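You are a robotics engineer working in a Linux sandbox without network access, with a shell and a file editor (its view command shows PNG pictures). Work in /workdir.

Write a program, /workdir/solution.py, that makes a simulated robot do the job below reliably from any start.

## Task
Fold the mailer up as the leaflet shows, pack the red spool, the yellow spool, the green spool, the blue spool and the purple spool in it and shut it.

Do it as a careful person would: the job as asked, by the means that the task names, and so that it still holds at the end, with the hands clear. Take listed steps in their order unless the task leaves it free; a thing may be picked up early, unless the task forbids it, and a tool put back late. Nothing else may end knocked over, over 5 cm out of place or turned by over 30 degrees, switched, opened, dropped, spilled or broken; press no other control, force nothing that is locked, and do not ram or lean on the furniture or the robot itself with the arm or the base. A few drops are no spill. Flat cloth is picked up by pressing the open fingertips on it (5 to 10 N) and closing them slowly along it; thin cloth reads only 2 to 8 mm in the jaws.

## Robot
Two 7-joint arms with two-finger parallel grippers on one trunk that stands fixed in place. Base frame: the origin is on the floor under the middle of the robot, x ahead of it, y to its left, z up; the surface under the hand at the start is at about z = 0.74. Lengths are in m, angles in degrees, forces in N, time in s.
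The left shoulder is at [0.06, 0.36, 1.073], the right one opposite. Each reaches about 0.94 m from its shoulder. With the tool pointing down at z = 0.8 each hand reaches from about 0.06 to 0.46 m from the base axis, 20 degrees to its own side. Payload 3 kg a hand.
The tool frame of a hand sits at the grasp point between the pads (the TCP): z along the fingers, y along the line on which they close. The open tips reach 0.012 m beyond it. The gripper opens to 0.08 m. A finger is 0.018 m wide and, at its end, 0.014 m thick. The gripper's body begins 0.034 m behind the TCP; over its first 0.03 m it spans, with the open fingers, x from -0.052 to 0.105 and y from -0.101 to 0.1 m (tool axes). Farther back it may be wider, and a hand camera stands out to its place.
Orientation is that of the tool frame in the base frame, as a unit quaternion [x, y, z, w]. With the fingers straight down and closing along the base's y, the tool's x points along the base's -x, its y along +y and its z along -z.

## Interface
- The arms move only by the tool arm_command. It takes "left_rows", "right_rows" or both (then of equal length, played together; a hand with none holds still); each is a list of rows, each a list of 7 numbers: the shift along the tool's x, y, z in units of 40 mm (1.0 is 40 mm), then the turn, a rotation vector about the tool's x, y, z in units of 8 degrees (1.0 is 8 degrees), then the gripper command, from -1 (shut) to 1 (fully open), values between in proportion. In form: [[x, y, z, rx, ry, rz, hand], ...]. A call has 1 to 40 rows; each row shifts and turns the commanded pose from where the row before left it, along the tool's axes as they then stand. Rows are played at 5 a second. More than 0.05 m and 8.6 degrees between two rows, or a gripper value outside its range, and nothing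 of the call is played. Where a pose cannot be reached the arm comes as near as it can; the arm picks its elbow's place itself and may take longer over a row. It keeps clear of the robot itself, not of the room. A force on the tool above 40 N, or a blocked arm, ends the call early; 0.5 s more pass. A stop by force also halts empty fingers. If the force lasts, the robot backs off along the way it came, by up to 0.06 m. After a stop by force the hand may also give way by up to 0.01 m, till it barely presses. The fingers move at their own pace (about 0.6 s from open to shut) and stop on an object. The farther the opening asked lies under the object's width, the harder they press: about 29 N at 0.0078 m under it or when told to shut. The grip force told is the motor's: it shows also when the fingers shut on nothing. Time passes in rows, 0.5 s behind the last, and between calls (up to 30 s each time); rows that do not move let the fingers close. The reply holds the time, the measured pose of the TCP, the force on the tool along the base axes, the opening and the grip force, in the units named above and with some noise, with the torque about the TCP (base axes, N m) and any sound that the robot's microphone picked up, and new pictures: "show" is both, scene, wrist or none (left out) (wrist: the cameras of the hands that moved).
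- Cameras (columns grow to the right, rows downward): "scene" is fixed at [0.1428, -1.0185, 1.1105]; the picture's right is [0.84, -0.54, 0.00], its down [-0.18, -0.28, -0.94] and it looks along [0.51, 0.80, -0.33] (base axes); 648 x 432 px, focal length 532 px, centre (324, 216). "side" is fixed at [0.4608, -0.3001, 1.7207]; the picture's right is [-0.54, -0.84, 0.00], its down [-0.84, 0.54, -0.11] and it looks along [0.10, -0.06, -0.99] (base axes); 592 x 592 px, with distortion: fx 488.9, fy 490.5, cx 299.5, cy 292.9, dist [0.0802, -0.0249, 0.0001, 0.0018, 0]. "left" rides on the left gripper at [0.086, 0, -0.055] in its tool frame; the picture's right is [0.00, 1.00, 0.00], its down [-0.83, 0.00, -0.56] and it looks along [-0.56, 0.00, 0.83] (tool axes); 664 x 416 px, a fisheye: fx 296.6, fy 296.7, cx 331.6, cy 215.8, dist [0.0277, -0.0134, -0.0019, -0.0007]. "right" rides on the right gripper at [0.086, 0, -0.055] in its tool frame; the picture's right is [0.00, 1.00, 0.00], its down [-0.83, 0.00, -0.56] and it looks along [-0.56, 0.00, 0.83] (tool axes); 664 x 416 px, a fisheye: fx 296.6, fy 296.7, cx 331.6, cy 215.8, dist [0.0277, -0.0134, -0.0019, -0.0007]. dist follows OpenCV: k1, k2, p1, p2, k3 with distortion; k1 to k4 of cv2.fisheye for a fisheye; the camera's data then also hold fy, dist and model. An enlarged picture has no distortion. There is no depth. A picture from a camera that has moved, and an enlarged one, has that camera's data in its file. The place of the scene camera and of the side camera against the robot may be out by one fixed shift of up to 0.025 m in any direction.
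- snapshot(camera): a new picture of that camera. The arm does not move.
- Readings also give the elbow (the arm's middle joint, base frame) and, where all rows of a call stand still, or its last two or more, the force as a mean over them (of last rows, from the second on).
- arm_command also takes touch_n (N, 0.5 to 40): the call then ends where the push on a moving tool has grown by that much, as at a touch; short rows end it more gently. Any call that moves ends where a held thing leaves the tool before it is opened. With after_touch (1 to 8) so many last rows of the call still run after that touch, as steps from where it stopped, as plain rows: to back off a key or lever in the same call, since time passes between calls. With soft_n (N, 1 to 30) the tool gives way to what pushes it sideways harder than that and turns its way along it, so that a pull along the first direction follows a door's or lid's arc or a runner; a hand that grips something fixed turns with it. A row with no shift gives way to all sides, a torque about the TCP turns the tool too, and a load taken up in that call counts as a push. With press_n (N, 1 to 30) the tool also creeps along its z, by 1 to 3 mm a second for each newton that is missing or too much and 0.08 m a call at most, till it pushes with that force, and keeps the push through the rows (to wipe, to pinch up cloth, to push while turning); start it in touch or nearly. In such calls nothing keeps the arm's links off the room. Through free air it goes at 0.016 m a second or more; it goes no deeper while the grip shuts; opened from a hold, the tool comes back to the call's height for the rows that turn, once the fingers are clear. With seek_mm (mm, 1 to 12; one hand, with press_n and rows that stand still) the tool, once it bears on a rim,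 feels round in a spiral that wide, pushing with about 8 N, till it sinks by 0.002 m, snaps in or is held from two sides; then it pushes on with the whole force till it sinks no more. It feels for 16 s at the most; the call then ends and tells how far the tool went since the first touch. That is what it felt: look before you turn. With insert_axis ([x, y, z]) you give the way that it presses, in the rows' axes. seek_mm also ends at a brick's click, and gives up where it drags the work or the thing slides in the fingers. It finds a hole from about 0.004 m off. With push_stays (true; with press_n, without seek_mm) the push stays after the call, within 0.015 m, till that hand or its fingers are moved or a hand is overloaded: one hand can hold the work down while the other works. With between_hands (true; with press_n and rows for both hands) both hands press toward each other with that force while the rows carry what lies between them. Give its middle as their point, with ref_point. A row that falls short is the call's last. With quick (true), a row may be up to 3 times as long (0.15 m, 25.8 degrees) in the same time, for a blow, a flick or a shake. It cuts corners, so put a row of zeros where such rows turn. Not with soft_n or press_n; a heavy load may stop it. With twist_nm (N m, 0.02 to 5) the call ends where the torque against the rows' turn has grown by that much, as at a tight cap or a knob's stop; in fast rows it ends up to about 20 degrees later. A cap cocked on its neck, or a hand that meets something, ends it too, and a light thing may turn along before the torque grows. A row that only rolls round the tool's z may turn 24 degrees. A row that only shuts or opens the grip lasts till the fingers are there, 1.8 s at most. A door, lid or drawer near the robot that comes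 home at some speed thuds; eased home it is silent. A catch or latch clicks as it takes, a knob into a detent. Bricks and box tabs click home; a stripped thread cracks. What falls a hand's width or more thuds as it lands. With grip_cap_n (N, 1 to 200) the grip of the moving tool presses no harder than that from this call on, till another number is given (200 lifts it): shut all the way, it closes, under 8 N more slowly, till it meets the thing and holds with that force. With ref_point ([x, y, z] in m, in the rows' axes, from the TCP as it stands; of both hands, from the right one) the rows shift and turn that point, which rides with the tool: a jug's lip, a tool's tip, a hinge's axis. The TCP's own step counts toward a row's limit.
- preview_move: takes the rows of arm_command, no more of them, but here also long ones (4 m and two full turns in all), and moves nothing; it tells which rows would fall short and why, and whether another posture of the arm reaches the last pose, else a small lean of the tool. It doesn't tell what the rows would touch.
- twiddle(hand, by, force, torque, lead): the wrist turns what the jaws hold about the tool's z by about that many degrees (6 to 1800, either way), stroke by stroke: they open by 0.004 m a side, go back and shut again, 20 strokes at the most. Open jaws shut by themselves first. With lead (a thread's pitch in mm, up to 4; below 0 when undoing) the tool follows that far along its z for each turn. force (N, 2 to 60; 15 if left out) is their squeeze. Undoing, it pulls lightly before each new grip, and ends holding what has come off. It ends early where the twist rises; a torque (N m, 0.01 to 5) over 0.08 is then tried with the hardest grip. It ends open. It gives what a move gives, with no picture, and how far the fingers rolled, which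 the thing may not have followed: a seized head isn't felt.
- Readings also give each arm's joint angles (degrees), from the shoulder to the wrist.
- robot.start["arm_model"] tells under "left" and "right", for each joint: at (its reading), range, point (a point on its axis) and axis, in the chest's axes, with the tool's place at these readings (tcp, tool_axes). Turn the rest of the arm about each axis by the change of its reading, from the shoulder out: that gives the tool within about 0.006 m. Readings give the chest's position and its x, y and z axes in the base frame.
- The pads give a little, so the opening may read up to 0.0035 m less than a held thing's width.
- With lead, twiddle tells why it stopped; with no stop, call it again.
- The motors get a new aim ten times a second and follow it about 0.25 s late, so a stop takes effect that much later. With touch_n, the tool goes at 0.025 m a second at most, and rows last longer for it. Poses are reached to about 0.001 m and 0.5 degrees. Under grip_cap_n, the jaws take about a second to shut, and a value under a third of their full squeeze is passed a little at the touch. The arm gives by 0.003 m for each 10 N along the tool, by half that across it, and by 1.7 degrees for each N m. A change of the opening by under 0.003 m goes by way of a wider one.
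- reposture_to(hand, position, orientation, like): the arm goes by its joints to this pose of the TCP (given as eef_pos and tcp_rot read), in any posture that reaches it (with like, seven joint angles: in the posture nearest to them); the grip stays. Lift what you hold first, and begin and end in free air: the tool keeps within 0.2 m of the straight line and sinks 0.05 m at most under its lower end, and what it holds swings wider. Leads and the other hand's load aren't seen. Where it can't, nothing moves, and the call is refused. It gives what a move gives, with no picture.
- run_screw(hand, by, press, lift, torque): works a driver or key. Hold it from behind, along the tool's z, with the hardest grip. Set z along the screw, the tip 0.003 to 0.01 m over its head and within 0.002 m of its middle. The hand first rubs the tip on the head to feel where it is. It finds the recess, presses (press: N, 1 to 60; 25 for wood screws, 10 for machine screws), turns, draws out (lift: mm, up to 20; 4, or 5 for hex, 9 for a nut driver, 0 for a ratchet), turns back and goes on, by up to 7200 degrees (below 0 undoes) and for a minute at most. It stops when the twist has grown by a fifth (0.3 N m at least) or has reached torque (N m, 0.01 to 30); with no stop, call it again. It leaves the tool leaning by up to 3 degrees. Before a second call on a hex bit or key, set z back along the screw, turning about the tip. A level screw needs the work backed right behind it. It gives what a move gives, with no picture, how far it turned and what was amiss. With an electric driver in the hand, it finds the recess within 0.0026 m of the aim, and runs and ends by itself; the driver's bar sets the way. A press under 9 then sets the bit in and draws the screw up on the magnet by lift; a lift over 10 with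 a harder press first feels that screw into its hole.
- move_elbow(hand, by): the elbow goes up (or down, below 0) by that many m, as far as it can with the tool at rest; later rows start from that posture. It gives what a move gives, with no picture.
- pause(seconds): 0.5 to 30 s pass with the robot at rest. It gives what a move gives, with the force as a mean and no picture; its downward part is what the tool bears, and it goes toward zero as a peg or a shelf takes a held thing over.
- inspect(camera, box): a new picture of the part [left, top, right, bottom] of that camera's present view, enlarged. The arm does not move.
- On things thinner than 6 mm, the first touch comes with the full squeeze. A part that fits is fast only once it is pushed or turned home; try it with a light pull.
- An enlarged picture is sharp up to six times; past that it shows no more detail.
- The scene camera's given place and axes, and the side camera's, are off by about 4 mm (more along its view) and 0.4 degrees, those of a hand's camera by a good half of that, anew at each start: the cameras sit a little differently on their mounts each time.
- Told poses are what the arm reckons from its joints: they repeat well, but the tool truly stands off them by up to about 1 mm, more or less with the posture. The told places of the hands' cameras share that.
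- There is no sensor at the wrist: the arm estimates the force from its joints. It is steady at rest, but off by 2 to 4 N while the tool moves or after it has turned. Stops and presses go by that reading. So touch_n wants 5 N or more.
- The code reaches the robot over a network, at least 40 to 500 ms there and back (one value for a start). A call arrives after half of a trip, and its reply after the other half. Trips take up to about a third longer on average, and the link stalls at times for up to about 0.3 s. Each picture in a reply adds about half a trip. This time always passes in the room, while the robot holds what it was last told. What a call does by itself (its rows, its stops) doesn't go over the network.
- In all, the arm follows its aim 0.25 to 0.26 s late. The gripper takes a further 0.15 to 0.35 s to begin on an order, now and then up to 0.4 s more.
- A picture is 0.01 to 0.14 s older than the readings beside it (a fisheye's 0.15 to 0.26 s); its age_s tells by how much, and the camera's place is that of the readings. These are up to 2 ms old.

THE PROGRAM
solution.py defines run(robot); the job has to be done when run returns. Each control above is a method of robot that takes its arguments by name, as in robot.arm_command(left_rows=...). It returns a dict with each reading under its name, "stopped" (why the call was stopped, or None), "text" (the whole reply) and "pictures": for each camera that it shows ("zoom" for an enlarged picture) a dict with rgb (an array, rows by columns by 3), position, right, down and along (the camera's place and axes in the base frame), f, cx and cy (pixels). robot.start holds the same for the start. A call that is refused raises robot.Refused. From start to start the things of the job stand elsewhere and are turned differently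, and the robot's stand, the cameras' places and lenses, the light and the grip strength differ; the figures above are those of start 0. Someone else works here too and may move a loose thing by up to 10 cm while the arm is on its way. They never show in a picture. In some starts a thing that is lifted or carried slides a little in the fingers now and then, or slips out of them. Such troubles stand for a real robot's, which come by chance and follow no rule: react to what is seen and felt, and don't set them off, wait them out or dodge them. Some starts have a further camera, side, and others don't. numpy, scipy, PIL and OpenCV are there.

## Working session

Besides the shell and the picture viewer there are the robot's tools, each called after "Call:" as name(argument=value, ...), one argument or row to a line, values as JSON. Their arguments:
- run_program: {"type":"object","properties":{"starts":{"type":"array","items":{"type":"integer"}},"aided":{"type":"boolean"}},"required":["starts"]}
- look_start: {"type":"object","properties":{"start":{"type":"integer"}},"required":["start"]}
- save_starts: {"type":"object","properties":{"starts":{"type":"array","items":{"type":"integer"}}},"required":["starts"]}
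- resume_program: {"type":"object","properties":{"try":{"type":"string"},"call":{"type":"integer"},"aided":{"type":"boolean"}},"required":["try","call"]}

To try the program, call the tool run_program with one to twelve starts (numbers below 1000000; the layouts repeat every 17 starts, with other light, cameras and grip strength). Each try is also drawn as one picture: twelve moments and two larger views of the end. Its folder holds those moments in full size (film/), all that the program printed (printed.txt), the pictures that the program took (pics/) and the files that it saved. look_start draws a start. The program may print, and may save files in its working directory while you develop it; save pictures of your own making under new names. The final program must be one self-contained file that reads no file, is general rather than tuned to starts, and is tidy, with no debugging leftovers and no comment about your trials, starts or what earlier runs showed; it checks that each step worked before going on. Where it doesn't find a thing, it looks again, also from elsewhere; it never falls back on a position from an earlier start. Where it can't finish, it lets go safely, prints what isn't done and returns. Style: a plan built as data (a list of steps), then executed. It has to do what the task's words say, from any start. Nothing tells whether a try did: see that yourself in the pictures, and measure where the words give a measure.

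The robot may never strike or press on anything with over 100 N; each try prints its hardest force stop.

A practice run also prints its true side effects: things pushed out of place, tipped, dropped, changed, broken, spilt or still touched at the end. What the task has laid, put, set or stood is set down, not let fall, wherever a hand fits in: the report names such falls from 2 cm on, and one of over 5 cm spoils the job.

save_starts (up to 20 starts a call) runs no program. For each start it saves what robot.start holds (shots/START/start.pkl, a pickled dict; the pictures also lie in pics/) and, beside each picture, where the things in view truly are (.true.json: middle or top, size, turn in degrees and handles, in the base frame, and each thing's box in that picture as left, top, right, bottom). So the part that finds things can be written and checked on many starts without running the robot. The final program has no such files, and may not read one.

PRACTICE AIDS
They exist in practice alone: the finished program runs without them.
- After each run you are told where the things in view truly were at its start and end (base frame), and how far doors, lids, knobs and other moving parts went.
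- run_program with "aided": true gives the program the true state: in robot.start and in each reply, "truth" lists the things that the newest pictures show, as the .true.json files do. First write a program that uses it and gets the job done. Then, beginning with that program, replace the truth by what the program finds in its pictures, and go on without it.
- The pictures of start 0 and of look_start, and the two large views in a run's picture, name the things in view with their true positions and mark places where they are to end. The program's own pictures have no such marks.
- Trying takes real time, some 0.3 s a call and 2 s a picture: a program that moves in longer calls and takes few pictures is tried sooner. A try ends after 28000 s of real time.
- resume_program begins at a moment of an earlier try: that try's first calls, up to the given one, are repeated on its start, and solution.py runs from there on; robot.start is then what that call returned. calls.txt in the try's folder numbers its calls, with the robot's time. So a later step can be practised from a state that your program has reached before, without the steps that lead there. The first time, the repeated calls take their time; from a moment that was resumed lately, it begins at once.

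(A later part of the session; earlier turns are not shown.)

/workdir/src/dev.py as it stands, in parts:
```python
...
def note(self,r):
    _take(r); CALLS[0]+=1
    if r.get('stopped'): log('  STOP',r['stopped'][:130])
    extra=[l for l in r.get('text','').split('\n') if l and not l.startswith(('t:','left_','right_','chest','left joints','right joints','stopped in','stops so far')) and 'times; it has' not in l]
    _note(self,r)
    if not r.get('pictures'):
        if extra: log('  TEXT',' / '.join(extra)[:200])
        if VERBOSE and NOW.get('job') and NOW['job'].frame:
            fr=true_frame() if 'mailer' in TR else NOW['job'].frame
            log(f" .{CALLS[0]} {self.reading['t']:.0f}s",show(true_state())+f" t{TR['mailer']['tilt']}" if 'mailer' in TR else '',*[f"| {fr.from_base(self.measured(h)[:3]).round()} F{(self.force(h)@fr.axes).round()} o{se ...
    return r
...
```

```bash
cd /workdir && ./lg 056 | cut -c1-100 | head -20; ./lg 057 | cut -c1-100 | head -24; ls runs/056*; grep -A12 'def seat_front' runs/056*/solution.py 2>/dev/null | tail -8; for d in runs/058*; do ./lg $(basename $d) | sed -n '/## seat/,/## raise/p' | grep -o 'wt[0-9]*\|click\|STOP' | tr '\n' ' '; echo; done
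```

```text
 .153 324s 486 90.0 69.3 110.8 e89.6 89.6 tab -60.1 2.4 t0 | [-7 -63 6] F[-1 9 -1] o9 j-33 | [66 108
 .154 326s 485 89.4 71.2 103.2 e89.5 89.5 tab -55.4 2.6 t1 | [-8 -62 8] F[-3 6 -3] o16 j-33 | [65 10
 .155 328s 485 89.9 71.4 108.7 e89.6 89.6 tab -60.0 2.2 t2 | [-8 -63 10] F[-2 7 -3] o9 j-32 | [65 10
 .156 329s 485 89.9 71.9 108.3 e89.6 89.6 tab -60.1 2.2 t1 | [-8 -63 8] F[-2 7 -1] o9 j-32 | [65 109
 .157 331s 485 89.9 73.1 107.2 e89.6 89.6 tab -60.1 2.0 t0 | [-7 -63 6] F[-4 4 1] o9 j-33 | [66 109 
 .158 332s 485 89.8 73.1 107.1 e89.6 89.6 tab -60.1 2.0 t0 | [-7 -63 6] F[-6 3 6] o9 j-33 | [66 109 
 .159 333s 485 89.8 73.1 107.2 e89.6 89.6 tab -60.1 2.0 t0 | [-8 -63 6] F[-6 3 5] o9 j-33 | [65 109 
 .160 334s 485 89.8 73.1 107.2 e89.6 89.6 tab -60.1 2.0 t0 | [-8 -63 5] F[-9 2 14] o9 j-33 | [65 109
 .161 336s 485 89.6 77.2 102.2 e89.6 89.6 tab -59.3 1.6 t0 | [-8 -63 4] F[-5 5 2] o11 j-33 | [65 109
 .162 338s 485 89.6 77.8 101.4 e89.6 89.6 tab -59.1 1.5 t0 | [-8 -64 7] F[-3 3 -3] o12 j-32 | [65 10
 .163 340s 485 89.6 78.5 101.9 e89.6 89.6 tab -60.1 1.4 t1 | [-8 -63 10] F[-4 5 -3] o9 j-32 | [65 10
 .164 342s 485 89.6 78.6 101.9 e89.6 89.6 tab -60.1 1.4 t1 | [-8 -63 10] F[-4 3 -3] o9 j-32 | [65 10
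 .165 344s 485 89.7 79.4 101.0 e89.6 89.6 tab -60.0 1.3 t0 | [-8 -64 7] F[-6 2 2] o9 j-32 | [65 109 
 .166 345s 485 89.7 79.5 101.0 e89.6 89.6 tab -60.1 1.3 t0 | [-8 -64 7] F[-10 -0 8] o9 j-32 | [65 10
## seat the tabs 152
 .153 325s 486 90.0 69.6 110.5 e89.6 94.0 tab -60.1 2.4 t0 | [-7 -64 5] F[-8 2 11] o9 j-33 | [66 108
 .154 328s 486 89.8 70.5 107.7 e89.6 94.0 tab -58.5 2.4 t1 | [-7 -64 6] F[-3 6 -3] o12 j-33 | [65 10
 .155 330s 486 90.0 72.1 108.1 e89.6 94.0 tab -60.1 2.1 t0 | [-7 -64 4] F[-7 1 10] o9 j-32 | [66 108
 .156 333s 486 89.6 70.8 106.5 e89.6 94.0 tab -57.8 2.4 t1 | [-7 -63 6] F[-1 7 -4] o12 j-33 | [66 10
 .157 336s 485 90.0 71.2 109.0 e89.6 94.0 tab -60.1 2.2 t0 | [-7 -63 4] F[-11 -1 15] o9 j-32 | [66 1
 .158 338s 485 89.6 74.6 104.2 e89.6 94.0 tab -58.9 1.9 t1 | [-7 -63 6] F[-4 3 -3] o12 j-32 | [66 10
 .159 341s 485 89.8 76.8 103.7 e89.6 94.0 tab -60.2 1.6 t0 | [-7 -63 4] F[-8 -2 10] o9 j-33 | [66 10
 .160 344s 485 89.5 77.4 101.5 e89.6 94.0 tab -58.9 1.6 t1 | [-8 -63 6] F[-5 3 -2] o12 j-32 | [65 10
 .161 346s 485 90.0 78.5 102.0 e89.6 94.0 tab -60.1 1.4 t0 | [-8 -63 4] F[-8 -0 11] o9 j-33 | [65 10
 .162 349s 485 89.5 78.5 100.4 e89.6 94.0 tab -58.8 1.5 t1 | [-8 -63 6] F[-5 4 -4] o11 j-32 | [65 10
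 .163 352s 485 89.8 79.8 100.8 e89.6 94.0 tab -60.2 1.2 t0 | [-8 -63 4] F[-9 -1 9] o9 j-32 | [65 109
 .164 354s 485 89.5 79.6 99.4 e89.6 94.0 tab -58.9 1.3 t1 | [-8 -63 6] F[-4 3 -4] o11 j-32 | [65 109
 .165 358s 485 89.4 79.6 99.3 e89.6 94.0 tab -58.8 1.3 t0 | [-8 -63 64] F[-5 2 -3] o0 j-29 | [65 109
 TEXT heard: click, click
 .166 360s 485 90.6 85.0 94.1 e90.8 94.0 tab -58.9 0.5 t0 | [-7 -62 49] F[-12 -3 24] o0 j-30 | [65 1
 .167 361s 485 89.3 86.2 92.9 e89.6 94.0 tab -58.9 0.6 t0 | [-8 -64 64] F[-4 1 -3] o0 j-29 | [65 109
calls.txt
film
film.png
log.txt
printed.txt
solution.py
        return job.frame.aim((-6, -63.5, z), -90, opening=opening, pace=pace)

    job.angles.update(dict.fromkeys(TRAY, 90))
    for _ in range(4):
        arms.go("left", *[at(8, 16)] * 3, *[at(11, 6)] * 5, at(3, 6, CREEP), *[at(5, 30)] * 3, at(OVER_TRAY, 30, BRISK),
                *[at(OVER_TRAY, 0)] * 2, at(54, 0, EASY), at(38, 0), at(OVER_TRAY, 0, EASY))
        if arms.clicks >= 2:
            return
click click wt81 wt85 wt86 
STOP wt80 wt80 STOP click click wt80 wt80 wt84 wt85 
wt80 STOP click click wt80 wt80 wt84 wt86 
STOP wt70 wt71 wt71 wt79 click click wt80 wt85 wt86 
STOP wt79 wt79 click click wt80 wt86 wt86 
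STOP wt70 wt71 wt80 click click wt81 wt83 wt85 
STOP wt80 wt80 click click wt80 wt84 wt85 
```

```bash
cd /workdir && sed -n '10,14p;163,167p' runs/059_start106/calls.txt; ./rs 055_start106 'roll the' 1 "$(cat seat_ex.txt)
CHUNK.update({'seat the tabs':4})
def seat(job):
    arms=job.arms; job.frame=Frame(485,-184,-2); arms.aim['left']=astride_front(job,-64,7,0); job.frame=true_frame()
    def at(z, opening, pace=SLOW): return astride_front(job, -63 - opening / 2, z, opening, pace)
    for _ in range(2):
        arms.go('left',*[at(7,12)]*3,*[at(7,6)]*4,at(-6,6,CREEP),*[at(-6,6)]*3,at(7,6))
PLAN[9]=Step('seat the tabs',seat)"
```

```text
10 18.2 s arm_command
11 20.1 s arm_command
12 22.0 s arm_command
13 24.6 s arm_command
14 26.4 s arm_command
163 351.6 s arm_command
164 353.0 s arm_command
165 354.6 s arm_command
166 357.9 s arm_command
167 359.2 s arm_command
resume at call 152
```

Call:
resume_program(
  try="059_start106",
  call=166,
  aided=true,
)

```text
start 106: the program ran to its end; ended at 379 s after 12 calls; force stops 2, the hardest at 44 N; side effects: sample box front is still touched; sample box inner is still touched; sample box back is still touched; sample box lid is still touched; picture: runs/060_start106/film.png
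truly, at the start (base frame, m): mailer middle [0.587, -0.38, 0.741], turned -87.0 degrees; red spool middle [0.352, -0.516, 0.751], turned -60.0 degrees; mailer inside top [0.589, -0.38, 0.743], turned -87.0 degrees; yellow spool middle [0.621, -0.616, 0.751], turned -124.0 degrees; green spool middle [0.451, -0.551, 0.751], turned 124.0 degrees; blue spool middle [0.522, -0.064, 0.751], turned 173.0 degrees; purple spool middle [0.444, -0.237, 0.751], turned -148.0 degrees; mailer right front ear middle [0.502, -0.499, 0.741], turned to -0.0 degrees (shut 90.0, open 0.0); mailer inner wall middle [0.447, -0.388, 0.741], turned to 0.0 degrees (shut 90.0, open 0.0); mailer wall top middle [0.472, -0.387, 0.741], turned to -0.0 degrees (shut 90.0, open 0.0); mailer front wall middle [0.498, -0.385, 0.741], turned to -0.0 degrees (shut 90.0, open 0.0); mailer right side middle [0.594, -0.494, 0.741], turned to 0.0 degrees (shut 90.0, open 0.0); mailer left front ear middle [0.489, -0.271, 0.741], turned to -0.0 degrees (shut 90.0, open 0.0); mailer right back ear middle [0.682, -0.488, 0.741], turned to 0.0 degrees (shut 90.0, open 0.0); mailer back wall middle [0.676, -0.374, 0.741], turned to -0.0 degrees (shut 90.0, open 0.0); mailer left side middle [0.58, -0.266, 0.741], turned to 0.0 degrees (shut 90.0, open 0.0)
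truly, at the end (base frame, m): mailer middle [0.487, -0.187, 0.742], turned -90.0 degrees; red spool middle [0.352, -0.516, 0.751], turned -60.0 degrees; mailer inside top [0.488, -0.187, 0.743], turned -90.0 degrees; yellow spool middle [0.621, -0.616, 0.751], turned -124.0 degrees; green spool middle [0.451, -0.551, 0.751], turned 124.0 degrees; blue spool middle [0.53, 0.028, 0.751], turned 172.0 degrees; mailer front wall middle [0.42, -0.187, 0.765], turned to 90.5 degrees (shut 90.0, open 0.0); mailer inner wall middle [0.426, -0.187, 0.768], turned to 119.1 degrees (shut 90.0, open 0.0); mailer wall top middle [0.424, -0.187, 0.789], turned to 60.3 degrees (shut 90.0, open 0.0); mailer right back ear middle [0.55, -0.254, 0.765], turned to 89.7 degrees (shut 90.0, open 0.0); mailer left front ear middle [0.424, -0.124, 0.766], turned to 90.0 degrees (shut 90.0, open 0.0); mailer back wall middle [0.576, -0.187, 0.741], turned to 0.1 degrees (shut 90.0, open 0.0); mailer right lid wing middle [0.663, -0.291, 0.742], turned to 0.6 degrees (shut 90.0, open 0.0); mailer lid middle [0.66, -0.187, 0.742], turned to 0.2 degrees (shut 90.0, open 0.0); mailer left side middle [0.487, -0.095, 0.765], turned to 87.9 degrees (shut 90.0, open 0.0); mailer right side middle [0.487, -0.28, 0.764], turned to 87.9 degrees (shut 90.0, open 0.0)
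truly, parts that move: mailer right front ear turns from 90 (shut) to 0 (open) degrees: -0 at the start, -0 to -0 on the way, -0 at the end; mailer inner wall turns from 90 (shut) to 0 (open) degrees: 0 at the start, 0 to 132.5 on the way, 119.1 at the end; mailer wall top turns from 90 (shut) to 0 (open) degrees: -0 at the start, -8.2 to 69.2 on the way, 60.3 at the end; mailer front wall turns from 90 (shut) to 0 (open) degrees: -0 at the start, -0 to 90.6 on the way, 90.5 at the end; mailer right side turns from 90 (shut) to 0 (open) degrees: 0 at the start, 0 to 88.3 on the way, 87.9 at the end; mailer left front ear turns from 90 (shut) to 0 (open) degrees: -0 at the start, -0 to 90 on the way, 90 at the end; mailer right back ear turns from 90 (shut) to 0 (open) degrees: 0 at the start, 0 to 89.8 on the way, 89.7 at the end; mailer back wall turns from 90 (shut) to 0 (open) degrees: -0 at the start, -1.2 to 1 on the way, 0.1 at the end
```

```bash
cd /workdir && ./lg 060 | cut -c1-88
```

```text
## seat the tabs 152
 .153 360s 486 90.6 58.4 120.9 e90.0 94.0 tab -60.0 3.6 t0 | [-9 -63 6] F[-7 -1 -2] o9 j
 .154 362s 486 90.6 58.8 120.5 e90.0 94.0 tab -60.0 3.5 t0 | [-9 -63 6] F[-8 -2 1] o9 j-
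 .155 364s 486 90.6 59.2 120.2 e90.0 94.0 tab -60.1 3.5 t0 | [-9 -63 6] F[-12 -4 12] o9 
 .156 365s 486 90.6 59.9 119.5 e90.0 94.0 tab -60.0 3.4 t0 | [-8 -63 6] F[-19 -8 26] o9 
 .157 367s 486 90.5 60.4 119.0 e90.0 94.0 tab -60.0 3.4 t0 | [-8 -63 6] F[-14 -3 16] o9 
 .158 368s 486 90.5 60.4 119.0 e90.0 94.0 tab -60.0 3.4 t0 | [-8 -63 6] F[-5 1 -2] o9 j-
 .159 371s 487 90.6 59.1 120.2 e90.0 94.0 tab -60.0 3.5 t0 | [-8 -64 7] F[-5 0 -3] o9 j-
 .160 372s 487 90.6 59.4 120.0 e90.0 94.0 tab -60.1 3.4 t0 | [-8 -64 6] F[-6 -0 -2] o9 j
 .161 374s 487 90.6 59.5 119.9 e90.0 94.0 tab -60.0 3.4 t0 | [-8 -64 6] F[-11 -3 11] o9 
 .162 376s 487 90.6 59.9 119.5 e90.0 94.0 tab -60.0 3.4 t0 | [-8 -64 6] F[-17 -7 24] o9 
 .163 377s 487 90.5 60.4 119.1 e90.0 94.0 tab -60.1 3.4 t0 | [-8 -64 6] F[-12 -4 13] o9 
 .164 378s 487 90.5 60.3 119.1 e90.0 94.0 tab -60.0 3.4 t0 | [-8 -64 7] F[-5 0 -2] o9 j-
```

```bash
cd /workdir && ./rs 055_start106 'roll the' 1 "$(cat seat_ex.txt)
CHUNK.update({'seat the tabs':4})
def seat(job):
    arms=job.arms; job.frame=Frame(485,-184,-2); arms.aim['left']=astride_front(job,-64,7,0)
    y=job.frame.from_base(arms.measured('left')[:3])[1]-2
    def at(z, opening, pace=SLOW): return astride_front(job, y - opening / 2, z, opening, pace)
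    arms.go('left',*[at(7,12)]*4,at(-5,12,CREEP),*[at(-5,12)]*1,at(7,12))
PLAN[9]=Step('seat the tabs',seat)"
```

```text
resume at call 152
```

Call:
resume_program(
  try="059_start106",
  call=166,
  aided=true,
)

```text
start 106: the program ran to its end; ended at 366 s after 4 calls; force stops 0; side effects: sample box inner is still touched; sample box back is still touched; sample box lid is still touched; picture: runs/061_start106/film.png
truly, at the start (base frame, m): mailer middle [0.587, -0.38, 0.741], turned -87.0 degrees; red spool middle [0.352, -0.516, 0.751], turned -60.0 degrees; mailer inside top [0.589, -0.38, 0.743], turned -87.0 degrees; yellow spool middle [0.621, -0.616, 0.751], turned -124.0 degrees; green spool middle [0.451, -0.551, 0.751], turned 124.0 degrees; blue spool middle [0.522, -0.064, 0.751], turned 173.0 degrees; purple spool middle [0.444, -0.237, 0.751], turned -148.0 degrees; mailer right front ear middle [0.502, -0.499, 0.741], turned to -0.0 degrees (shut 90.0, open 0.0); mailer inner wall middle [0.447, -0.388, 0.741], turned to 0.0 degrees (shut 90.0, open 0.0); mailer wall top middle [0.472, -0.387, 0.741], turned to -0.0 degrees (shut 90.0, open 0.0); mailer front wall middle [0.498, -0.385, 0.741], turned to -0.0 degrees (shut 90.0, open 0.0); mailer right side middle [0.594, -0.494, 0.741], turned to 0.0 degrees (shut 90.0, open 0.0); mailer left front ear middle [0.489, -0.271, 0.741], turned to -0.0 degrees (shut 90.0, open 0.0); mailer right back ear middle [0.682, -0.488, 0.741], turned to 0.0 degrees (shut 90.0, open 0.0); mailer back wall middle [0.676, -0.374, 0.741], turned to -0.0 degrees (shut 90.0, open 0.0); mailer left side middle [0.58, -0.266, 0.741], turned to 0.0 degrees (shut 90.0, open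 0.0)
truly, at the end (base frame, m): mailer middle [0.487, -0.186, 0.743], turned -91.0 degrees; red spool middle [0.352, -0.516, 0.751], turned -60.0 degrees; mailer inside top [0.488, -0.186, 0.744], turned -91.0 degrees; yellow spool middle [0.621, -0.616, 0.751], turned -124.0 degrees; green spool middle [0.451, -0.551, 0.751], turned 124.0 degrees; blue spool middle [0.53, 0.028, 0.751], turned 172.0 degrees; mailer front wall middle [0.42, -0.185, 0.766], turned to 90.0 degrees (shut 90.0, open 0.0); mailer inner wall middle [0.427, -0.185, 0.769], turned to 111.9 degrees (shut 90.0, open 0.0); mailer wall top middle [0.424, -0.185, 0.79], turned to 67.5 degrees (shut 90.0, open 0.0); mailer right back ear middle [0.55, -0.253, 0.765], turned to 89.8 degrees (shut 90.0, open 0.0); mailer left front ear middle [0.424, -0.121, 0.767], turned to 89.6 degrees (shut 90.0, open 0.0); mailer back wall middle [0.576, -0.187, 0.741], turned to 0.7 degrees (shut 90.0, open 0.0); mailer right lid wing middle [0.661, -0.291, 0.742], turned to 0.6 degrees (shut 90.0, open 0.0); mailer lid middle [0.66, -0.188, 0.742], turned to 0.3 degrees (shut 90.0, open 0.0); mailer left side middle [0.488, -0.094, 0.765], turned to 88.3 degrees (shut 90.0, open 0.0); mailer right side middle [0.486, -0.278, 0.765], turned to 88.3 degrees (shut 90.0, open 0.0)
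truly, parts that move: mailer right front ear turns from 90 (shut) to 0 (open) degrees: -0 at the start, -0 to 89.9 on the way, 89.6 at the end; mailer inner wall turns from 90 (shut) to 0 (open) degrees: 0 at the start, 0 to 122.2 on the way, 111.9 at the end; mailer wall top turns from 90 (shut) to 0 (open) degrees: -0 at the start, -0 to 69.8 on the way, 67.5 at the end; mailer front wall turns from 90 (shut) to 0 (open) degrees: -0 at the start, -0 to 90.6 on the way, 90 at the end; mailer right side turns from 90 (shut) to 0 (open) degrees: 0 at the start, 0 to 88.3 on the way, 88.3 at the end; mailer left front ear turns from 90 (shut) to 0 (open) degrees: -0 at the start, -0 to 89.9 on the way, 89.6 at the end; mailer right back ear turns from 90 (shut) to 0 (open) degrees: 0 at the start, 0 to 89.8 on the way, 89.8 at the end; mailer back wall turns from 90 (shut) to 0 (open) degrees: -0 at the start, -0.2 to 0.7 on the way, 0.7 at the end
```

```bash
cd /workdir && ./lg 061 | cut -c1-88
```

```text
## seat the tabs 152
 .153 360s 487 90.6 57.8 120.1 e89.9 89.9 tab -58.9 3.6 t1 | [-9 -64 7] F[-4 4 -3] o12 j
 .154 362s 487 90.5 59.7 118.5 e89.9 89.9 tab -59.1 3.4 t0 | [-9 -64 5] F[-7 3 7] o12 j-
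 .155 364s 487 90.2 69.8 108.2 e89.7 89.7 tab -58.4 2.4 t0 | [-9 -63 4] F[-9 1 17] o12 j
 .156 365s 487 90.0 67.6 111.8 e89.6 89.6 tab -59.6 2.6 t1 | [-9 -65 6] F[-4 5 -2] o12 j
```

```bash
cd /workdir && sed -i "s/o{self.opening(h):.0f} j/o{self.opening(h):.1f} g{self.reading[h+'_finger_force']:.0f} j/" src/dev.py && ./rs 055_start106 'roll the' 1 "$(cat seat_ex.txt)
CHUNK.update({'seat the tabs':4})
def seat(job):
    arms=job.arms; job.frame=Frame(485,-184,-2); arms.aim['left']=astride_front(job,-64,7,0)
    y=job.frame.from_base(arms.measured('left')[:3])[1]-2.5
    log(arms.opening('left'),arms.reading['left_finger_force'])
    def at(z, opening, pace=SLOW): return astride_front(job, y - opening / 2, z, opening, pace)
    for o in (9,10.2):
        arms.go('left',*[at(7,o)]*4,at(-5,o,CREEP),*[at(-5,o)]*1,at(7,o),*[at(7,0)]*4)
PLAN[9]=Step('seat the tabs',seat)"
```

```text
resume at call 152
```

Call:
resume_program(
  try="059_start106",
  call=166,
  aided=true,
)

```text
start 106: the program ran to its end; ended at 380 s after 11 calls; force stops 0; side effects: sample box front is still touched; sample box inner is still touched; sample box back is still touched; sample box lid is still touched; picture: runs/062_start106/film.png
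truly, at the start (base frame, m): mailer middle [0.587, -0.38, 0.741], turned -87.0 degrees; red spool middle [0.352, -0.516, 0.751], turned -60.0 degrees; mailer inside top [0.589, -0.38, 0.743], turned -87.0 degrees; yellow spool middle [0.621, -0.616, 0.751], turned -124.0 degrees; green spool middle [0.451, -0.551, 0.751], turned 124.0 degrees; blue spool middle [0.522, -0.064, 0.751], turned 173.0 degrees; purple spool middle [0.444, -0.237, 0.751], turned -148.0 degrees; mailer right front ear middle [0.502, -0.499, 0.741], turned to -0.0 degrees (shut 90.0, open 0.0); mailer inner wall middle [0.447, -0.388, 0.741], turned to 0.0 degrees (shut 90.0, open 0.0); mailer wall top middle [0.472, -0.387, 0.741], turned to -0.0 degrees (shut 90.0, open 0.0); mailer front wall middle [0.498, -0.385, 0.741], turned to -0.0 degrees (shut 90.0, open 0.0); mailer right side middle [0.594, -0.494, 0.741], turned to 0.0 degrees (shut 90.0, open 0.0); mailer left front ear middle [0.489, -0.271, 0.741], turned to -0.0 degrees (shut 90.0, open 0.0); mailer right back ear middle [0.682, -0.488, 0.741], turned to 0.0 degrees (shut 90.0, open 0.0); mailer back wall middle [0.676, -0.374, 0.741], turned to -0.0 degrees (shut 90.0, open 0.0); mailer left side middle [0.58, -0.266, 0.741], turned to 0.0 degrees (shut 90.0, open 0.0)
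truly, at the end (base frame, m): mailer middle [0.484, -0.186, 0.743], turned -91.0 degrees; red spool middle [0.352, -0.516, 0.751], turned -60.0 degrees; mailer inside top [0.486, -0.186, 0.744], turned -91.0 degrees; yellow spool middle [0.621, -0.616, 0.751], turned -124.0 degrees; green spool middle [0.451, -0.551, 0.751], turned 124.0 degrees; blue spool middle [0.53, 0.028, 0.751], turned 172.0 degrees; mailer front wall middle [0.418, -0.185, 0.767], turned to 90.2 degrees (shut 90.0, open 0.0); mailer inner wall middle [0.425, -0.185, 0.769], turned to 114.6 degrees (shut 90.0, open 0.0); mailer wall top middle [0.422, -0.185, 0.79], turned to 65.3 degrees (shut 90.0, open 0.0); mailer right back ear middle [0.547, -0.254, 0.765], turned to 89.7 degrees (shut 90.0, open 0.0); mailer left front ear middle [0.423, -0.121, 0.767], turned to 89.7 degrees (shut 90.0, open 0.0); mailer back wall middle [0.574, -0.188, 0.741], turned to 0.8 degrees (shut 90.0, open 0.0); mailer right lid wing middle [0.658, -0.294, 0.742], turned to 0.6 degrees (shut 90.0, open 0.0); mailer lid middle [0.658, -0.19, 0.742], turned to 0.3 degrees (shut 90.0, open 0.0); mailer left side middle [0.487, -0.094, 0.765], turned to 88.1 degrees (shut 90.0, open 0.0); mailer right side middle [0.483, -0.279, 0.765], turned to 88.1 degrees (shut 90.0, open 0.0)
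truly, parts that move: mailer right front ear turns from 90 (shut) to 0 (open) degrees: -0 at the start, -0 to 90 on the way, 89.7 at the end; mailer inner wall turns from 90 (shut) to 0 (open) degrees: 0 at the start, 0 to 122.2 on the way, 114.6 at the end; mailer wall top turns from 90 (shut) to 0 (open) degrees: -0 at the start, -0 to 67.5 on the way, 65.3 at the end; mailer front wall turns from 90 (shut) to 0 (open) degrees: -0 at the start, -0 to 90.6 on the way, 90.2 at the end; mailer right side turns from 90 (shut) to 0 (open) degrees: 0 at the start, 0 to 88.1 on the way, 88.1 at the end; mailer left front ear turns from 90 (shut) to 0 (open) degrees: -0 at the start, -0 to 90 on the way, 89.7 at the end; mailer right back ear turns from 90 (shut) to 0 (open) degrees: 0 at the start, 0 to 89.8 on the way, 89.7 at the end; mailer back wall turns from 90 (shut) to 0 (open) degrees: -0 at the start, -0.2 to 0.8 on the way, 0.8 at the end
```

```bash
cd /workdir && ./lg 062 | cut -c1-92
```

```text
## seat the tabs 152
8.8 41.8
 .153 361s 486 90.6 59.3 120.0 e90.0 90.0 tab -60.0 3.5 t1 | [-9 -63 7] F[-2 8 -2] o9.5 g6 j
 .154 363s 486 90.5 60.3 119.1 e90.0 90.0 tab -60.0 3.4 t0 | [-10 -63 5] F[-6 4 6] o9.2 g5 j
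 .155 364s 486 90.4 62.1 117.5 e89.9 89.9 tab -60.1 3.2 t0 | [-10 -63 5] F[-10 2 18] o9.2 g6
 .156 366s 486 90.4 62.9 116.7 e89.8 89.8 tab -60.0 3.1 t1 | [-10 -63 6] F[-2 9 -1] o9.5 g6 
 .157 368s 486 90.4 62.9 116.8 e89.8 89.8 tab -60.1 3.1 t1 | [-9 -63 6] F[-1 10 -2] o8.8 g41
 .158 371s 486 90.6 57.0 120.6 e89.9 89.9 tab -58.7 3.7 t0 | [-8 -63 6] F[-3 5 -2] o10.5 g2 
 .159 372s 486 90.4 60.2 117.7 e89.8 89.8 tab -58.8 3.4 t0 | [-10 -63 5] F[-9 3 8] o10.5 g2 
 .160 374s 486 89.9 67.5 110.6 e89.6 89.6 tab -58.6 2.7 t0 | [-10 -63 4] F[-10 3 17] o10.7 g
 STOP stopped in row 4 (left hand): the held thing left the tool; the commanded pose is now 
 .161 376s 484 90.0 65.8 112.2 e89.6 89.6 tab -58.6 2.9 t1 | [-10 -63 6] F[-4 3 -2] o10.5 g2
 .162 378s 484 90.0 65.1 113.0 e89.6 89.6 tab -58.7 2.9 t1 | [-9 -63 7] F[-3 3 -3] o10.5 g2 
 .163 380s 484 90.2 65.3 114.5 e89.7 89.7 tab -60.1 2.9 t1 | [-9 -63 7] F[-5 0 -2] o9.0 g42 
```

```bash
cd /workdir && ./rs 055_start106 'roll the' 1 "$(cat seat_ex.txt)
CHUNK.update({'seat the tabs':40})
def seat(job):
    arms=job.arms; job.frame=Frame(485,-184,-2); arms.aim['left']=astride_front(job,-64,7,0)
    y=job.frame.from_base(arms.measured('left')[:3])[1]
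    def at(z, opening, pace=SLOW): return astride_front(job, y - opening / 2, z, opening, pace)
    for o in (9.6,9.6,11,11):
        arms.go('left',*[at(7,0)]*4,at(-5,0,3))
        arms.go('left',*[at(-5,o)]*6)
        arms.go('left',at(7,o))
PLAN[9]=Step('seat the tabs',seat)"
```

```text
resume at call 152
```

Call:
resume_program(
  try="059_start106",
  call=166,
  aided=true,
)

```text
start 106: the program ran to its end; ended at 394 s after 16 calls; force stops 1, the hardest at 40 N; side effects: sample box front is still touched; sample box inner is still touched; sample box back is still touched; sample box lid is still touched; picture: runs/063_start106/film.png
truly, at the start (base frame, m): mailer middle [0.587, -0.38, 0.741], turned -87.0 degrees; red spool middle [0.352, -0.516, 0.751], turned -60.0 degrees; mailer inside top [0.589, -0.38, 0.743], turned -87.0 degrees; yellow spool middle [0.621, -0.616, 0.751], turned -124.0 degrees; green spool middle [0.451, -0.551, 0.751], turned 124.0 degrees; blue spool middle [0.522, -0.064, 0.751], turned 173.0 degrees; purple spool middle [0.444, -0.237, 0.751], turned -148.0 degrees; mailer right front ear middle [0.502, -0.499, 0.741], turned to -0.0 degrees (shut 90.0, open 0.0); mailer inner wall middle [0.447, -0.388, 0.741], turned to 0.0 degrees (shut 90.0, open 0.0); mailer wall top middle [0.472, -0.387, 0.741], turned to -0.0 degrees (shut 90.0, open 0.0); mailer front wall middle [0.498, -0.385, 0.741], turned to -0.0 degrees (shut 90.0, open 0.0); mailer right side middle [0.594, -0.494, 0.741], turned to 0.0 degrees (shut 90.0, open 0.0); mailer left front ear middle [0.489, -0.271, 0.741], turned to -0.0 degrees (shut 90.0, open 0.0); mailer right back ear middle [0.682, -0.488, 0.741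], turned to 0.0 degrees (shut 90.0, open 0.0); mailer back wall middle [0.676, -0.374, 0.741], turned to -0.0 degrees (shut 90.0, open 0.0); mailer left side middle [0.58, -0.266, 0.741], turned to 0.0 degrees (shut 90.0, open 0.0)
truly, at the end (base frame, m): mailer middle [0.486, -0.185, 0.743], turned -92.0 degrees; red spool middle [0.352, -0.516, 0.751], turned -60.0 degrees; mailer inside top [0.488, -0.185, 0.744], turned -92.0 degrees; yellow spool middle [0.621, -0.616, 0.751], turned -124.0 degrees; green spool middle [0.451, -0.551, 0.751], turned 124.0 degrees; blue spool middle [0.53, 0.028, 0.751], turned 172.0 degrees; mailer front wall middle [0.42, -0.183, 0.766], turned to 89.9 degrees (shut 90.0, open 0.0); mailer inner wall middle [0.427, -0.184, 0.769], turned to 111.0 degrees (shut 90.0, open 0.0); mailer wall top middle [0.423, -0.183, 0.79], turned to 66.1 degrees (shut 90.0, open 0.0); mailer right back ear middle [0.548, -0.254, 0.765], turned to 89.7 degrees (shut 90.0, open 0.0); mailer left front ear middle [0.425, -0.12, 0.767], turned to 89.6 degrees (shut 90.0, open 0.0); mailer back wall middle [0.575, -0.188, 0.741], turned to 0.8 degrees (shut 90.0, open 0.0); mailer right lid wing middle [0.659, -0.294, 0.742], turned to 0.6 degrees (shut 90.0, open 0.0); mailer lid middle [0.659, -0.19, 0.742], turned to 0.2 degrees (shut 90.0, open 0.0); mailer left side middle [0.489, -0.093, 0.765], turned to 88.1 degrees (shut 90.0, open 0.0); mailer right side middle [0.484, -0.278, 0.765], turned to 88.1 degrees (shut 90.0, open 0.0)
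truly, parts that move: mailer right front ear turns from 90 (shut) to 0 (open) degrees: -0 at the start, -0 to 90 on the way, 89.6 at the end; mailer inner wall turns from 90 (shut) to 0 (open) degrees: 0 at the start, 0 to 122.2 on the way, 111 at the end; mailer wall top turns from 90 (shut) to 0 (open) degrees: -0 at the start, -0 to 70.5 on the way, 66.1 at the end; mailer front wall turns from 90 (shut) to 0 (open) degrees: -0 at the start, -0 to 90.6 on the way, 89.9 at the end; mailer right side turns from 90 (shut) to 0 (open) degrees: 0 at the start, 0 to 88.1 on the way, 88.1 at the end; mailer left front ear turns from 90 (shut) to 0 (open) degrees: -0 at the start, -0 to 90 on the way, 89.6 at the end; mailer right back ear turns from 90 (shut) to 0 (open) degrees: 0 at the start, 0 to 89.8 on the way, 89.7 at the end; mailer back wall turns from 90 (shut) to 0 (open) degrees: -0 at the start, -0.2 to 1 on the way, 0.8 at the end
```

```bash
cd /workdir && ./lg 063 | cut -c1-94
```

```text
## seat the tabs 152
 .153 360s 487 90.6 58.6 120.7 e89.9 89.9 tab -60.0 3.5 t0 | [-8 -63 6] F[-14 -3 21] o8.8 g42 
 .154 364s 487 90.6 57.8 120.2 e90.0 90.0 tab -59.0 3.6 t0 | [-10 -63 6] F[-4 1 -2] o10.3 g4 j
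 .155 366s 487 90.6 57.7 121.4 e90.0 90.0 tab -59.9 3.6 t0 | [-9 -63 6] F[-4 3 -3] o9.0 g15 j-
 STOP stopped in row 1 (left hand): the held thing left the tool; the commanded pose is now th
 .156 367s 487 90.6 59.2 120.2 e89.9 89.9 tab -60.1 3.5 t0 | [-10 -64 6] F[-5 2 -2] o8.8 g42 j
 .157 371s 487 90.6 58.4 120.9 e89.9 89.9 tab -60.0 3.6 t0 | [-9 -64 6] F[-15 -6 20] o8.8 g42 
 .158 373s 487 89.9 70.3 109.2 e90.0 90.0 tab -59.6 2.3 t0 | [-8 -64 4] F[-10 -4 13] o9.7 g10 
 .159 375s 487 89.9 65.2 111.7 e89.6 89.6 tab -57.7 3.0 t1 | [-8 -63 7] F[-5 5 -4] o13.5 g1 j-
 .160 378s 487 90.2 65.8 114.1 e89.7 89.7 tab -60.1 2.8 t0 | [-8 -63 5] F[-13 -2 18] o8.8 g42 
 .161 380s 487 89.7 70.5 106.7 e89.6 89.6 tab -57.7 2.4 t0 | [-7 -63 4] F[-10 1 13] o11.5 g4 j
 STOP stopped in row 3 (left hand): the held thing left the tool; the commanded pose is now th
 .162 381s 486 89.9 66.8 110.7 e89.6 89.6 tab -58.1 2.8 t1 | [-8 -62 6] F[-4 1 -2] o11.0 g2 j-
 .163 383s 487 89.9 66.3 111.2 e89.6 89.6 tab -58.2 2.8 t1 | [-7 -63 7] F[-3 2 -4] o11.0 g2 j-
 .164 386s 486 90.3 67.3 112.7 e89.8 89.8 tab -60.1 2.6 t0 | [-7 -63 5] F[-16 -6 19] o9.0 g42 
 STOP stopped in row 6 (left hand): the force on the tool passed its limit at 40 N (the readin
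 .165 388s 487 90.1 70.4 109.8 e89.6 89.6 tab -60.2 2.3 t0 | [-6 -63 4] F[-4 0 -3] o9.0 g35 j-
 .166 390s 487 89.7 68.6 108.0 e89.6 89.6 tab -57.3 2.6 t0 | [-6 -63 4] F[-9 -1 16] o12.0 g5 j
 STOP stopped in row 3 (left hand): the held thing left the tool; the commanded pose is now th
 .167 392s 486 89.9 66.8 110.4 e89.6 89.6 tab -57.9 2.8 t1 | [-7 -63 6] F[-4 0 -2] o11.2 g2 j-
 .168 393s 486 89.9 66.1 111.0 e89.6 89.6 tab -57.8 2.9 t1 | [-7 -62 7] F[-5 2 -4] o11.2 g1 j-
```

```bash
cd /workdir && ./rs 055_start106 'roll the' 1 "$(cat seat_ex.txt)
CHUNK.update({'seat the tabs':40})
def seat(job):
    arms=job.arms; job.frame=Frame(485,-184,-2); arms.aim['left']=astride_front(job,-64,7,0)
    y=job.frame.from_base(arms.measured('left')[:3])[1]-1
    def at(z, opening, pace=SLOW): return job.frame.aim((-10,y,z),-90,(-10,0),opening,pace)
    arms.go('left',*[changed(arms.aim['left'],opening=11)]*4,at(12,11,CREEP))
    for o in (9.5,9.5,11):
        arms.go('left',*[at(12,0)]*4,at(1,0,3))
        arms.go('left',*[at(1,o)]*5,at(-2,o,CREEP))
        arms.go('left',at(12,o))
PLAN[9]=Step('seat the tabs',seat)"
```

```text
resume at call 152
```

Call:
resume_program(
  try="059_start106",
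  call=166,
  aided=true,
)

```text
start 106: the program ran to its end; ended at 384 s after 11 calls; force stops 0; side effects: sample box front is still touched; sample box inner is still touched; sample box back is still touched; sample box lid is still touched; sample box roll is still touched; picture: runs/064_start106/film.png
truly, at the start (base frame, m): mailer middle [0.587, -0.38, 0.741], turned -87.0 degrees; red spool middle [0.352, -0.516, 0.751], turned -60.0 degrees; mailer inside top [0.589, -0.38, 0.743], turned -87.0 degrees; yellow spool middle [0.621, -0.616, 0.751], turned -124.0 degrees; green spool middle [0.451, -0.551, 0.751], turned 124.0 degrees; blue spool middle [0.522, -0.064, 0.751], turned 173.0 degrees; purple spool middle [0.444, -0.237, 0.751], turned -148.0 degrees; mailer right front ear middle [0.502, -0.499, 0.741], turned to -0.0 degrees (shut 90.0, open 0.0); mailer inner wall middle [0.447, -0.388, 0.741], turned to 0.0 degrees (shut 90.0, open 0.0); mailer wall top middle [0.472, -0.387, 0.741], turned to -0.0 degrees (shut 90.0, open 0.0); mailer front wall middle [0.498, -0.385, 0.741], turned to -0.0 degrees (shut 90.0, open 0.0); mailer right side middle [0.594, -0.494, 0.741], turned to 0.0 degrees (shut 90.0, open 0.0); mailer left front ear middle [0.489, -0.271, 0.741], turned to -0.0 degrees (shut 90.0, open 0.0); mailer right back ear middle [0.682, -0.488, 0.741], turned to 0.0 degrees (shut 90.0, open 0.0); mailer back wall middle [0.676, -0.374, 0.741], turned to -0.0 degrees (shut 90.0, open 0.0); mailer left side middle [0.58, -0.266, 0.741], turned to 0.0 degrees (shut 90.0, open 0.0)
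truly, at the end (base frame, m): mailer middle [0.486, -0.185, 0.743], turned -91.0 degrees; red spool middle [0.352, -0.516, 0.751], turned -60.0 degrees; mailer inside top [0.488, -0.185, 0.745], turned -91.0 degrees; yellow spool middle [0.621, -0.616, 0.751], turned -124.0 degrees; green spool middle [0.451, -0.551, 0.751], turned 124.0 degrees; blue spool middle [0.53, 0.028, 0.751], turned 172.0 degrees; mailer front wall middle [0.42, -0.184, 0.768], turned to 89.8 degrees (shut 90.0, open 0.0); mailer inner wall middle [0.427, -0.184, 0.77], turned to 109.8 degrees (shut 90.0, open 0.0); mailer wall top middle [0.424, -0.184, 0.792], turned to 67.5 degrees (shut 90.0, open 0.0); mailer right back ear middle [0.548, -0.254, 0.765], turned to 89.7 degrees (shut 90.0, open 0.0); mailer left front ear middle [0.425, -0.12, 0.769], turned to 89.6 degrees (shut 90.0, open 0.0); mailer back wall middle [0.575, -0.187, 0.741], turned to 1.5 degrees (shut 90.0, open 0.0); mailer right lid wing middle [0.66, -0.293, 0.742], turned to 0.6 degrees (shut 90.0, open 0.0); mailer lid middle [0.659, -0.189, 0.742], turned to 0.3 degrees (shut 90.0, open 0.0); mailer left side middle [0.489, -0.093, 0.766], turned to 88.3 degrees (shut 90.0, open 0.0); mailer right side middle [0.485, -0.278, 0.766], turned to 88.3 degrees (shut 90.0, open 0.0)
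truly, parts that move: mailer right front ear turns from 90 (shut) to 0 (open) degrees: -0 at the start, -0 to 89.9 on the way, 89.6 at the end; mailer inner wall turns from 90 (shut) to 0 (open) degrees: 0 at the start, 0 to 122.2 on the way, 109.8 at the end; mailer wall top turns from 90 (shut) to 0 (open) degrees: -0 at the start, -0 to 70.7 on the way, 67.5 at the end; mailer front wall turns from 90 (shut) to 0 (open) degrees: -0 at the start, -0 to 90.6 on the way, 89.8 at the end; mailer right side turns from 90 (shut) to 0 (open) degrees: 0 at the start, 0 to 88.3 on the way, 88.3 at the end; mailer left front ear turns from 90 (shut) to 0 (open) degrees: -0 at the start, -0 to 89.9 on the way, 89.6 at the end; mailer right back ear turns from 90 (shut) to 0 (open) degrees: 0 at the start, 0 to 89.8 on the way, 89.7 at the end; mailer back wall turns from 90 (shut) to 0 (open) degrees: -0 at the start, -0.2 to 1.7 on the way, 1.5 at the end
```

```bash
cd /workdir && ./lg 064 | cut -c1-94
```

```text
## seat the tabs 152
 .153 361s 487 90.6 56.4 120.5 e89.9 89.9 tab -58.2 3.8 t2 | [-12 -63 12] F[-2 5 -4] o11.2 g2 
 .154 364s 487 90.6 59.4 120.0 e89.9 89.9 tab -60.1 3.4 t0 | [-12 -63 8] F[-7 1 13] o8.8 g42 j
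 .155 368s 487 90.4 61.2 117.6 e89.9 89.9 tab -59.5 3.3 t0 | [-12 -63 8] F[-10 1 19] o9.7 g5 j
 STOP stopped in row 4 (left hand): the held thing left the tool; the commanded pose is now th
 .156 369s 486 90.4 62.9 116.6 e89.8 89.8 tab -59.9 3.1 t0 | [-13 -63 8] F[-5 3 -2] o9.2 g3 j-
 .157 371s 486 90.4 62.1 117.5 e89.9 89.9 tab -60.1 3.2 t2 | [-12 -62 12] F[-6 2 -2] o9.7 g4 j
 .158 374s 486 90.4 62.8 116.8 e89.8 89.8 tab -60.0 3.1 t0 | [-13 -63 8] F[-12 -3 13] o8.8 g40
 .159 376s 486 89.9 69.2 109.6 e89.6 89.7 tab -59.1 2.5 t0 | [-12 -63 7] F[-9 -1 16] o10.3 g4 
 .160 378s 486 90.1 67.3 112.2 e89.6 89.6 tab -59.7 2.7 t2 | [-12 -63 11] F[-3 4 -3] o9.7 g3 j
 .161 380s 486 90.1 68.1 111.9 e89.7 89.7 tab -60.1 2.6 t0 | [-12 -63 7] F[-12 -4 13] o9.0 g39
 .162 383s 486 89.7 70.7 106.4 e89.6 89.6 tab -57.6 2.4 t0 | [-12 -62 7] F[-10 -2 15] o11.5 g3
 .163 384s 486 89.8 67.6 109.8 e89.6 89.6 tab -58.0 2.7 t2 | [-12 -62 11] F[-4 4 -3] o11.2 g1 
```

```bash
cd /workdir && ./rs 055_start106 'roll the' 1 "$(cat seat_ex.txt)
CHUNK.update({'seat the tabs':40})
def seat(job):
    arms=job.arms; job.frame=Frame(485,-184,-2); arms.aim['left']=astride_front(job,-64,7,0)
    y=job.frame.from_base(arms.measured('left')[:3])[1]-1
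    def at(z, opening, pace=SLOW): return job.frame.aim((-10,y,z),-90,(-10,0),opening,pace)
    arms.go('left',*[changed(arms.aim['left'],opening=11)]*4,at(9,11,CREEP),at(-2,11,CREEP))
    for o in (7,7,0):
        arms.go('left',*[at(-2,o)]*5,at(-5,o,1))
        arms.go('left',at(-2,o),*[at(-2,10.5)]*4)
PLAN[9]=Step('seat the tabs',seat)"
```

```text
resume at call 152
```

Call:
resume_program(
  try="059_start106",
  call=166,
  aided=true,
)

```text
start 106: the program ran to its end; ended at 378 s after 7 calls; force stops 0; side effects: sample box back is still touched; sample box lid is still touched; sample box roll is still touched; picture: runs/065_start106/film.png
truly, at the start (base frame, m): mailer middle [0.587, -0.38, 0.741], turned -87.0 degrees; red spool middle [0.352, -0.516, 0.751], turned -60.0 degrees; mailer inside top [0.589, -0.38, 0.743], turned -87.0 degrees; yellow spool middle [0.621, -0.616, 0.751], turned -124.0 degrees; green spool middle [0.451, -0.551, 0.751], turned 124.0 degrees; blue spool middle [0.522, -0.064, 0.751], turned 173.0 degrees; purple spool middle [0.444, -0.237, 0.751], turned -148.0 degrees; mailer right front ear middle [0.502, -0.499, 0.741], turned to -0.0 degrees (shut 90.0, open 0.0); mailer inner wall middle [0.447, -0.388, 0.741], turned to 0.0 degrees (shut 90.0, open 0.0); mailer wall top middle [0.472, -0.387, 0.741], turned to -0.0 degrees (shut 90.0, open 0.0); mailer front wall middle [0.498, -0.385, 0.741], turned to -0.0 degrees (shut 90.0, open 0.0); mailer right side middle [0.594, -0.494, 0.741], turned to 0.0 degrees (shut 90.0, open 0.0); mailer left front ear middle [0.489, -0.271, 0.741], turned to -0.0 degrees (shut 90.0, open 0.0); mailer right back ear middle [0.682, -0.488, 0.741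], turned to 0.0 degrees (shut 90.0, open 0.0); mailer back wall middle [0.676, -0.374, 0.741], turned to -0.0 degrees (shut 90.0, open 0.0); mailer left side middle [0.58, -0.266, 0.741], turned to 0.0 degrees (shut 90.0, open 0.0)
truly, at the end (base frame, m): mailer middle [0.487, -0.186, 0.741], turned -91.0 degrees; red spool middle [0.352, -0.516, 0.751], turned -60.0 degrees; mailer inside top [0.488, -0.186, 0.743], turned -91.0 degrees; yellow spool middle [0.621, -0.616, 0.751], turned -124.0 degrees; green spool middle [0.451, -0.551, 0.751], turned 124.0 degrees; blue spool middle [0.53, 0.028, 0.751], turned 172.0 degrees; mailer front wall middle [0.42, -0.185, 0.764], turned to 89.7 degrees (shut 90.0, open 0.0); mailer inner wall middle [0.426, -0.185, 0.765], turned to 99.5 degrees (shut 90.0, open 0.0); mailer wall top middle [0.423, -0.185, 0.787], turned to 81.0 degrees (shut 90.0, open 0.0); mailer right back ear middle [0.549, -0.253, 0.764], turned to 89.8 degrees (shut 90.0, open 0.0); mailer left front ear middle [0.424, -0.122, 0.765], turned to 89.6 degrees (shut 90.0, open 0.0); mailer back wall middle [0.576, -0.187, 0.741], turned to -0.1 degrees (shut 90.0, open 0.0); mailer right lid wing middle [0.661, -0.291, 0.742], turned to 0.6 degrees (shut 90.0, open 0.0); mailer lid middle [0.66, -0.187, 0.742], turned to 0.4 degrees (shut 90.0, open 0.0); mailer left side middle [0.487, -0.094, 0.764], turned to 88.8 degrees (shut 90.0, open 0.0); mailer right side middle [0.486, -0.278, 0.764], turned to 88.8 degrees (shut 90.0, open 0.0)
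truly, parts that move: mailer right front ear turns from 90 (shut) to 0 (open) degrees: -0 at the start, -0 to 89.9 on the way, 89.6 at the end; mailer inner wall turns from 90 (shut) to 0 (open) degrees: 0 at the start, 0 to 122.2 on the way, 99.5 at the end; mailer wall top turns from 90 (shut) to 0 (open) degrees: -0 at the start, -0 to 81 on the way, 81 at the end; mailer front wall turns from 90 (shut) to 0 (open) degrees: -0 at the start, -0 to 90.6 on the way, 89.7 at the end; mailer right side turns from 90 (shut) to 0 (open) degrees: 0 at the start, 0 to 88.8 on the way, 88.8 at the end; mailer left front ear turns from 90 (shut) to 0 (open) degrees: -0 at the start, -0 to 89.9 on the way, 89.6 at the end; mailer right back ear turns from 90 (shut) to 0 (open) degrees: 0 at the start, 0 to 89.8 on the way, 89.8 at the end; mailer back wall turns from 90 (shut) to 0 (open) degrees: -0 at the start, -0.2 to -0 on the way, -0.1 at the end
```

```bash
cd /workdir && ./lg 065 | cut -c1-94
```

```text
## seat the tabs 152
 .153 362s 487 90.2 70.0 107.7 e89.7 89.7 tab -58.1 2.4 t0 | [-12 -63 7] F[-9 1 14] o11.2 g1 j
 .154 365s 487 89.9 71.4 108.7 e89.6 89.6 tab -60.0 2.2 t0 | [-12 -64 7] F[-9 -1 22] o9.2 g16 
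 TEXT heard: click, click
 .155 368s 487 89.9 80.0 99.0 e89.6 89.6 tab -58.9 1.2 t0 | [-12 -63 6] F[-8 2 14] o10.5 g1 j-
 .156 370s 487 89.6 80.9 99.6 e89.6 89.6 tab -60.1 1.1 t0 | [-12 -64 6] F[-8 1 20] o9.2 g18 j-
 .157 373s 487 89.7 80.9 99.5 e89.6 89.6 tab -60.0 1.1 t0 | [-12 -64 6] F[-6 1 13] o10.3 g0 j-
 .158 376s 487 89.6 81.0 99.6 e89.6 89.6 tab -60.2 1.1 t0 | [-12 -64 6] F[-9 1 20] o9.0 g42 j-
 .159 378s 487 89.7 81.0 99.5 e89.6 89.6 tab -60.1 1.1 t0 | [-12 -64 6] F[-5 2 12] o10.3 g0 j-
```

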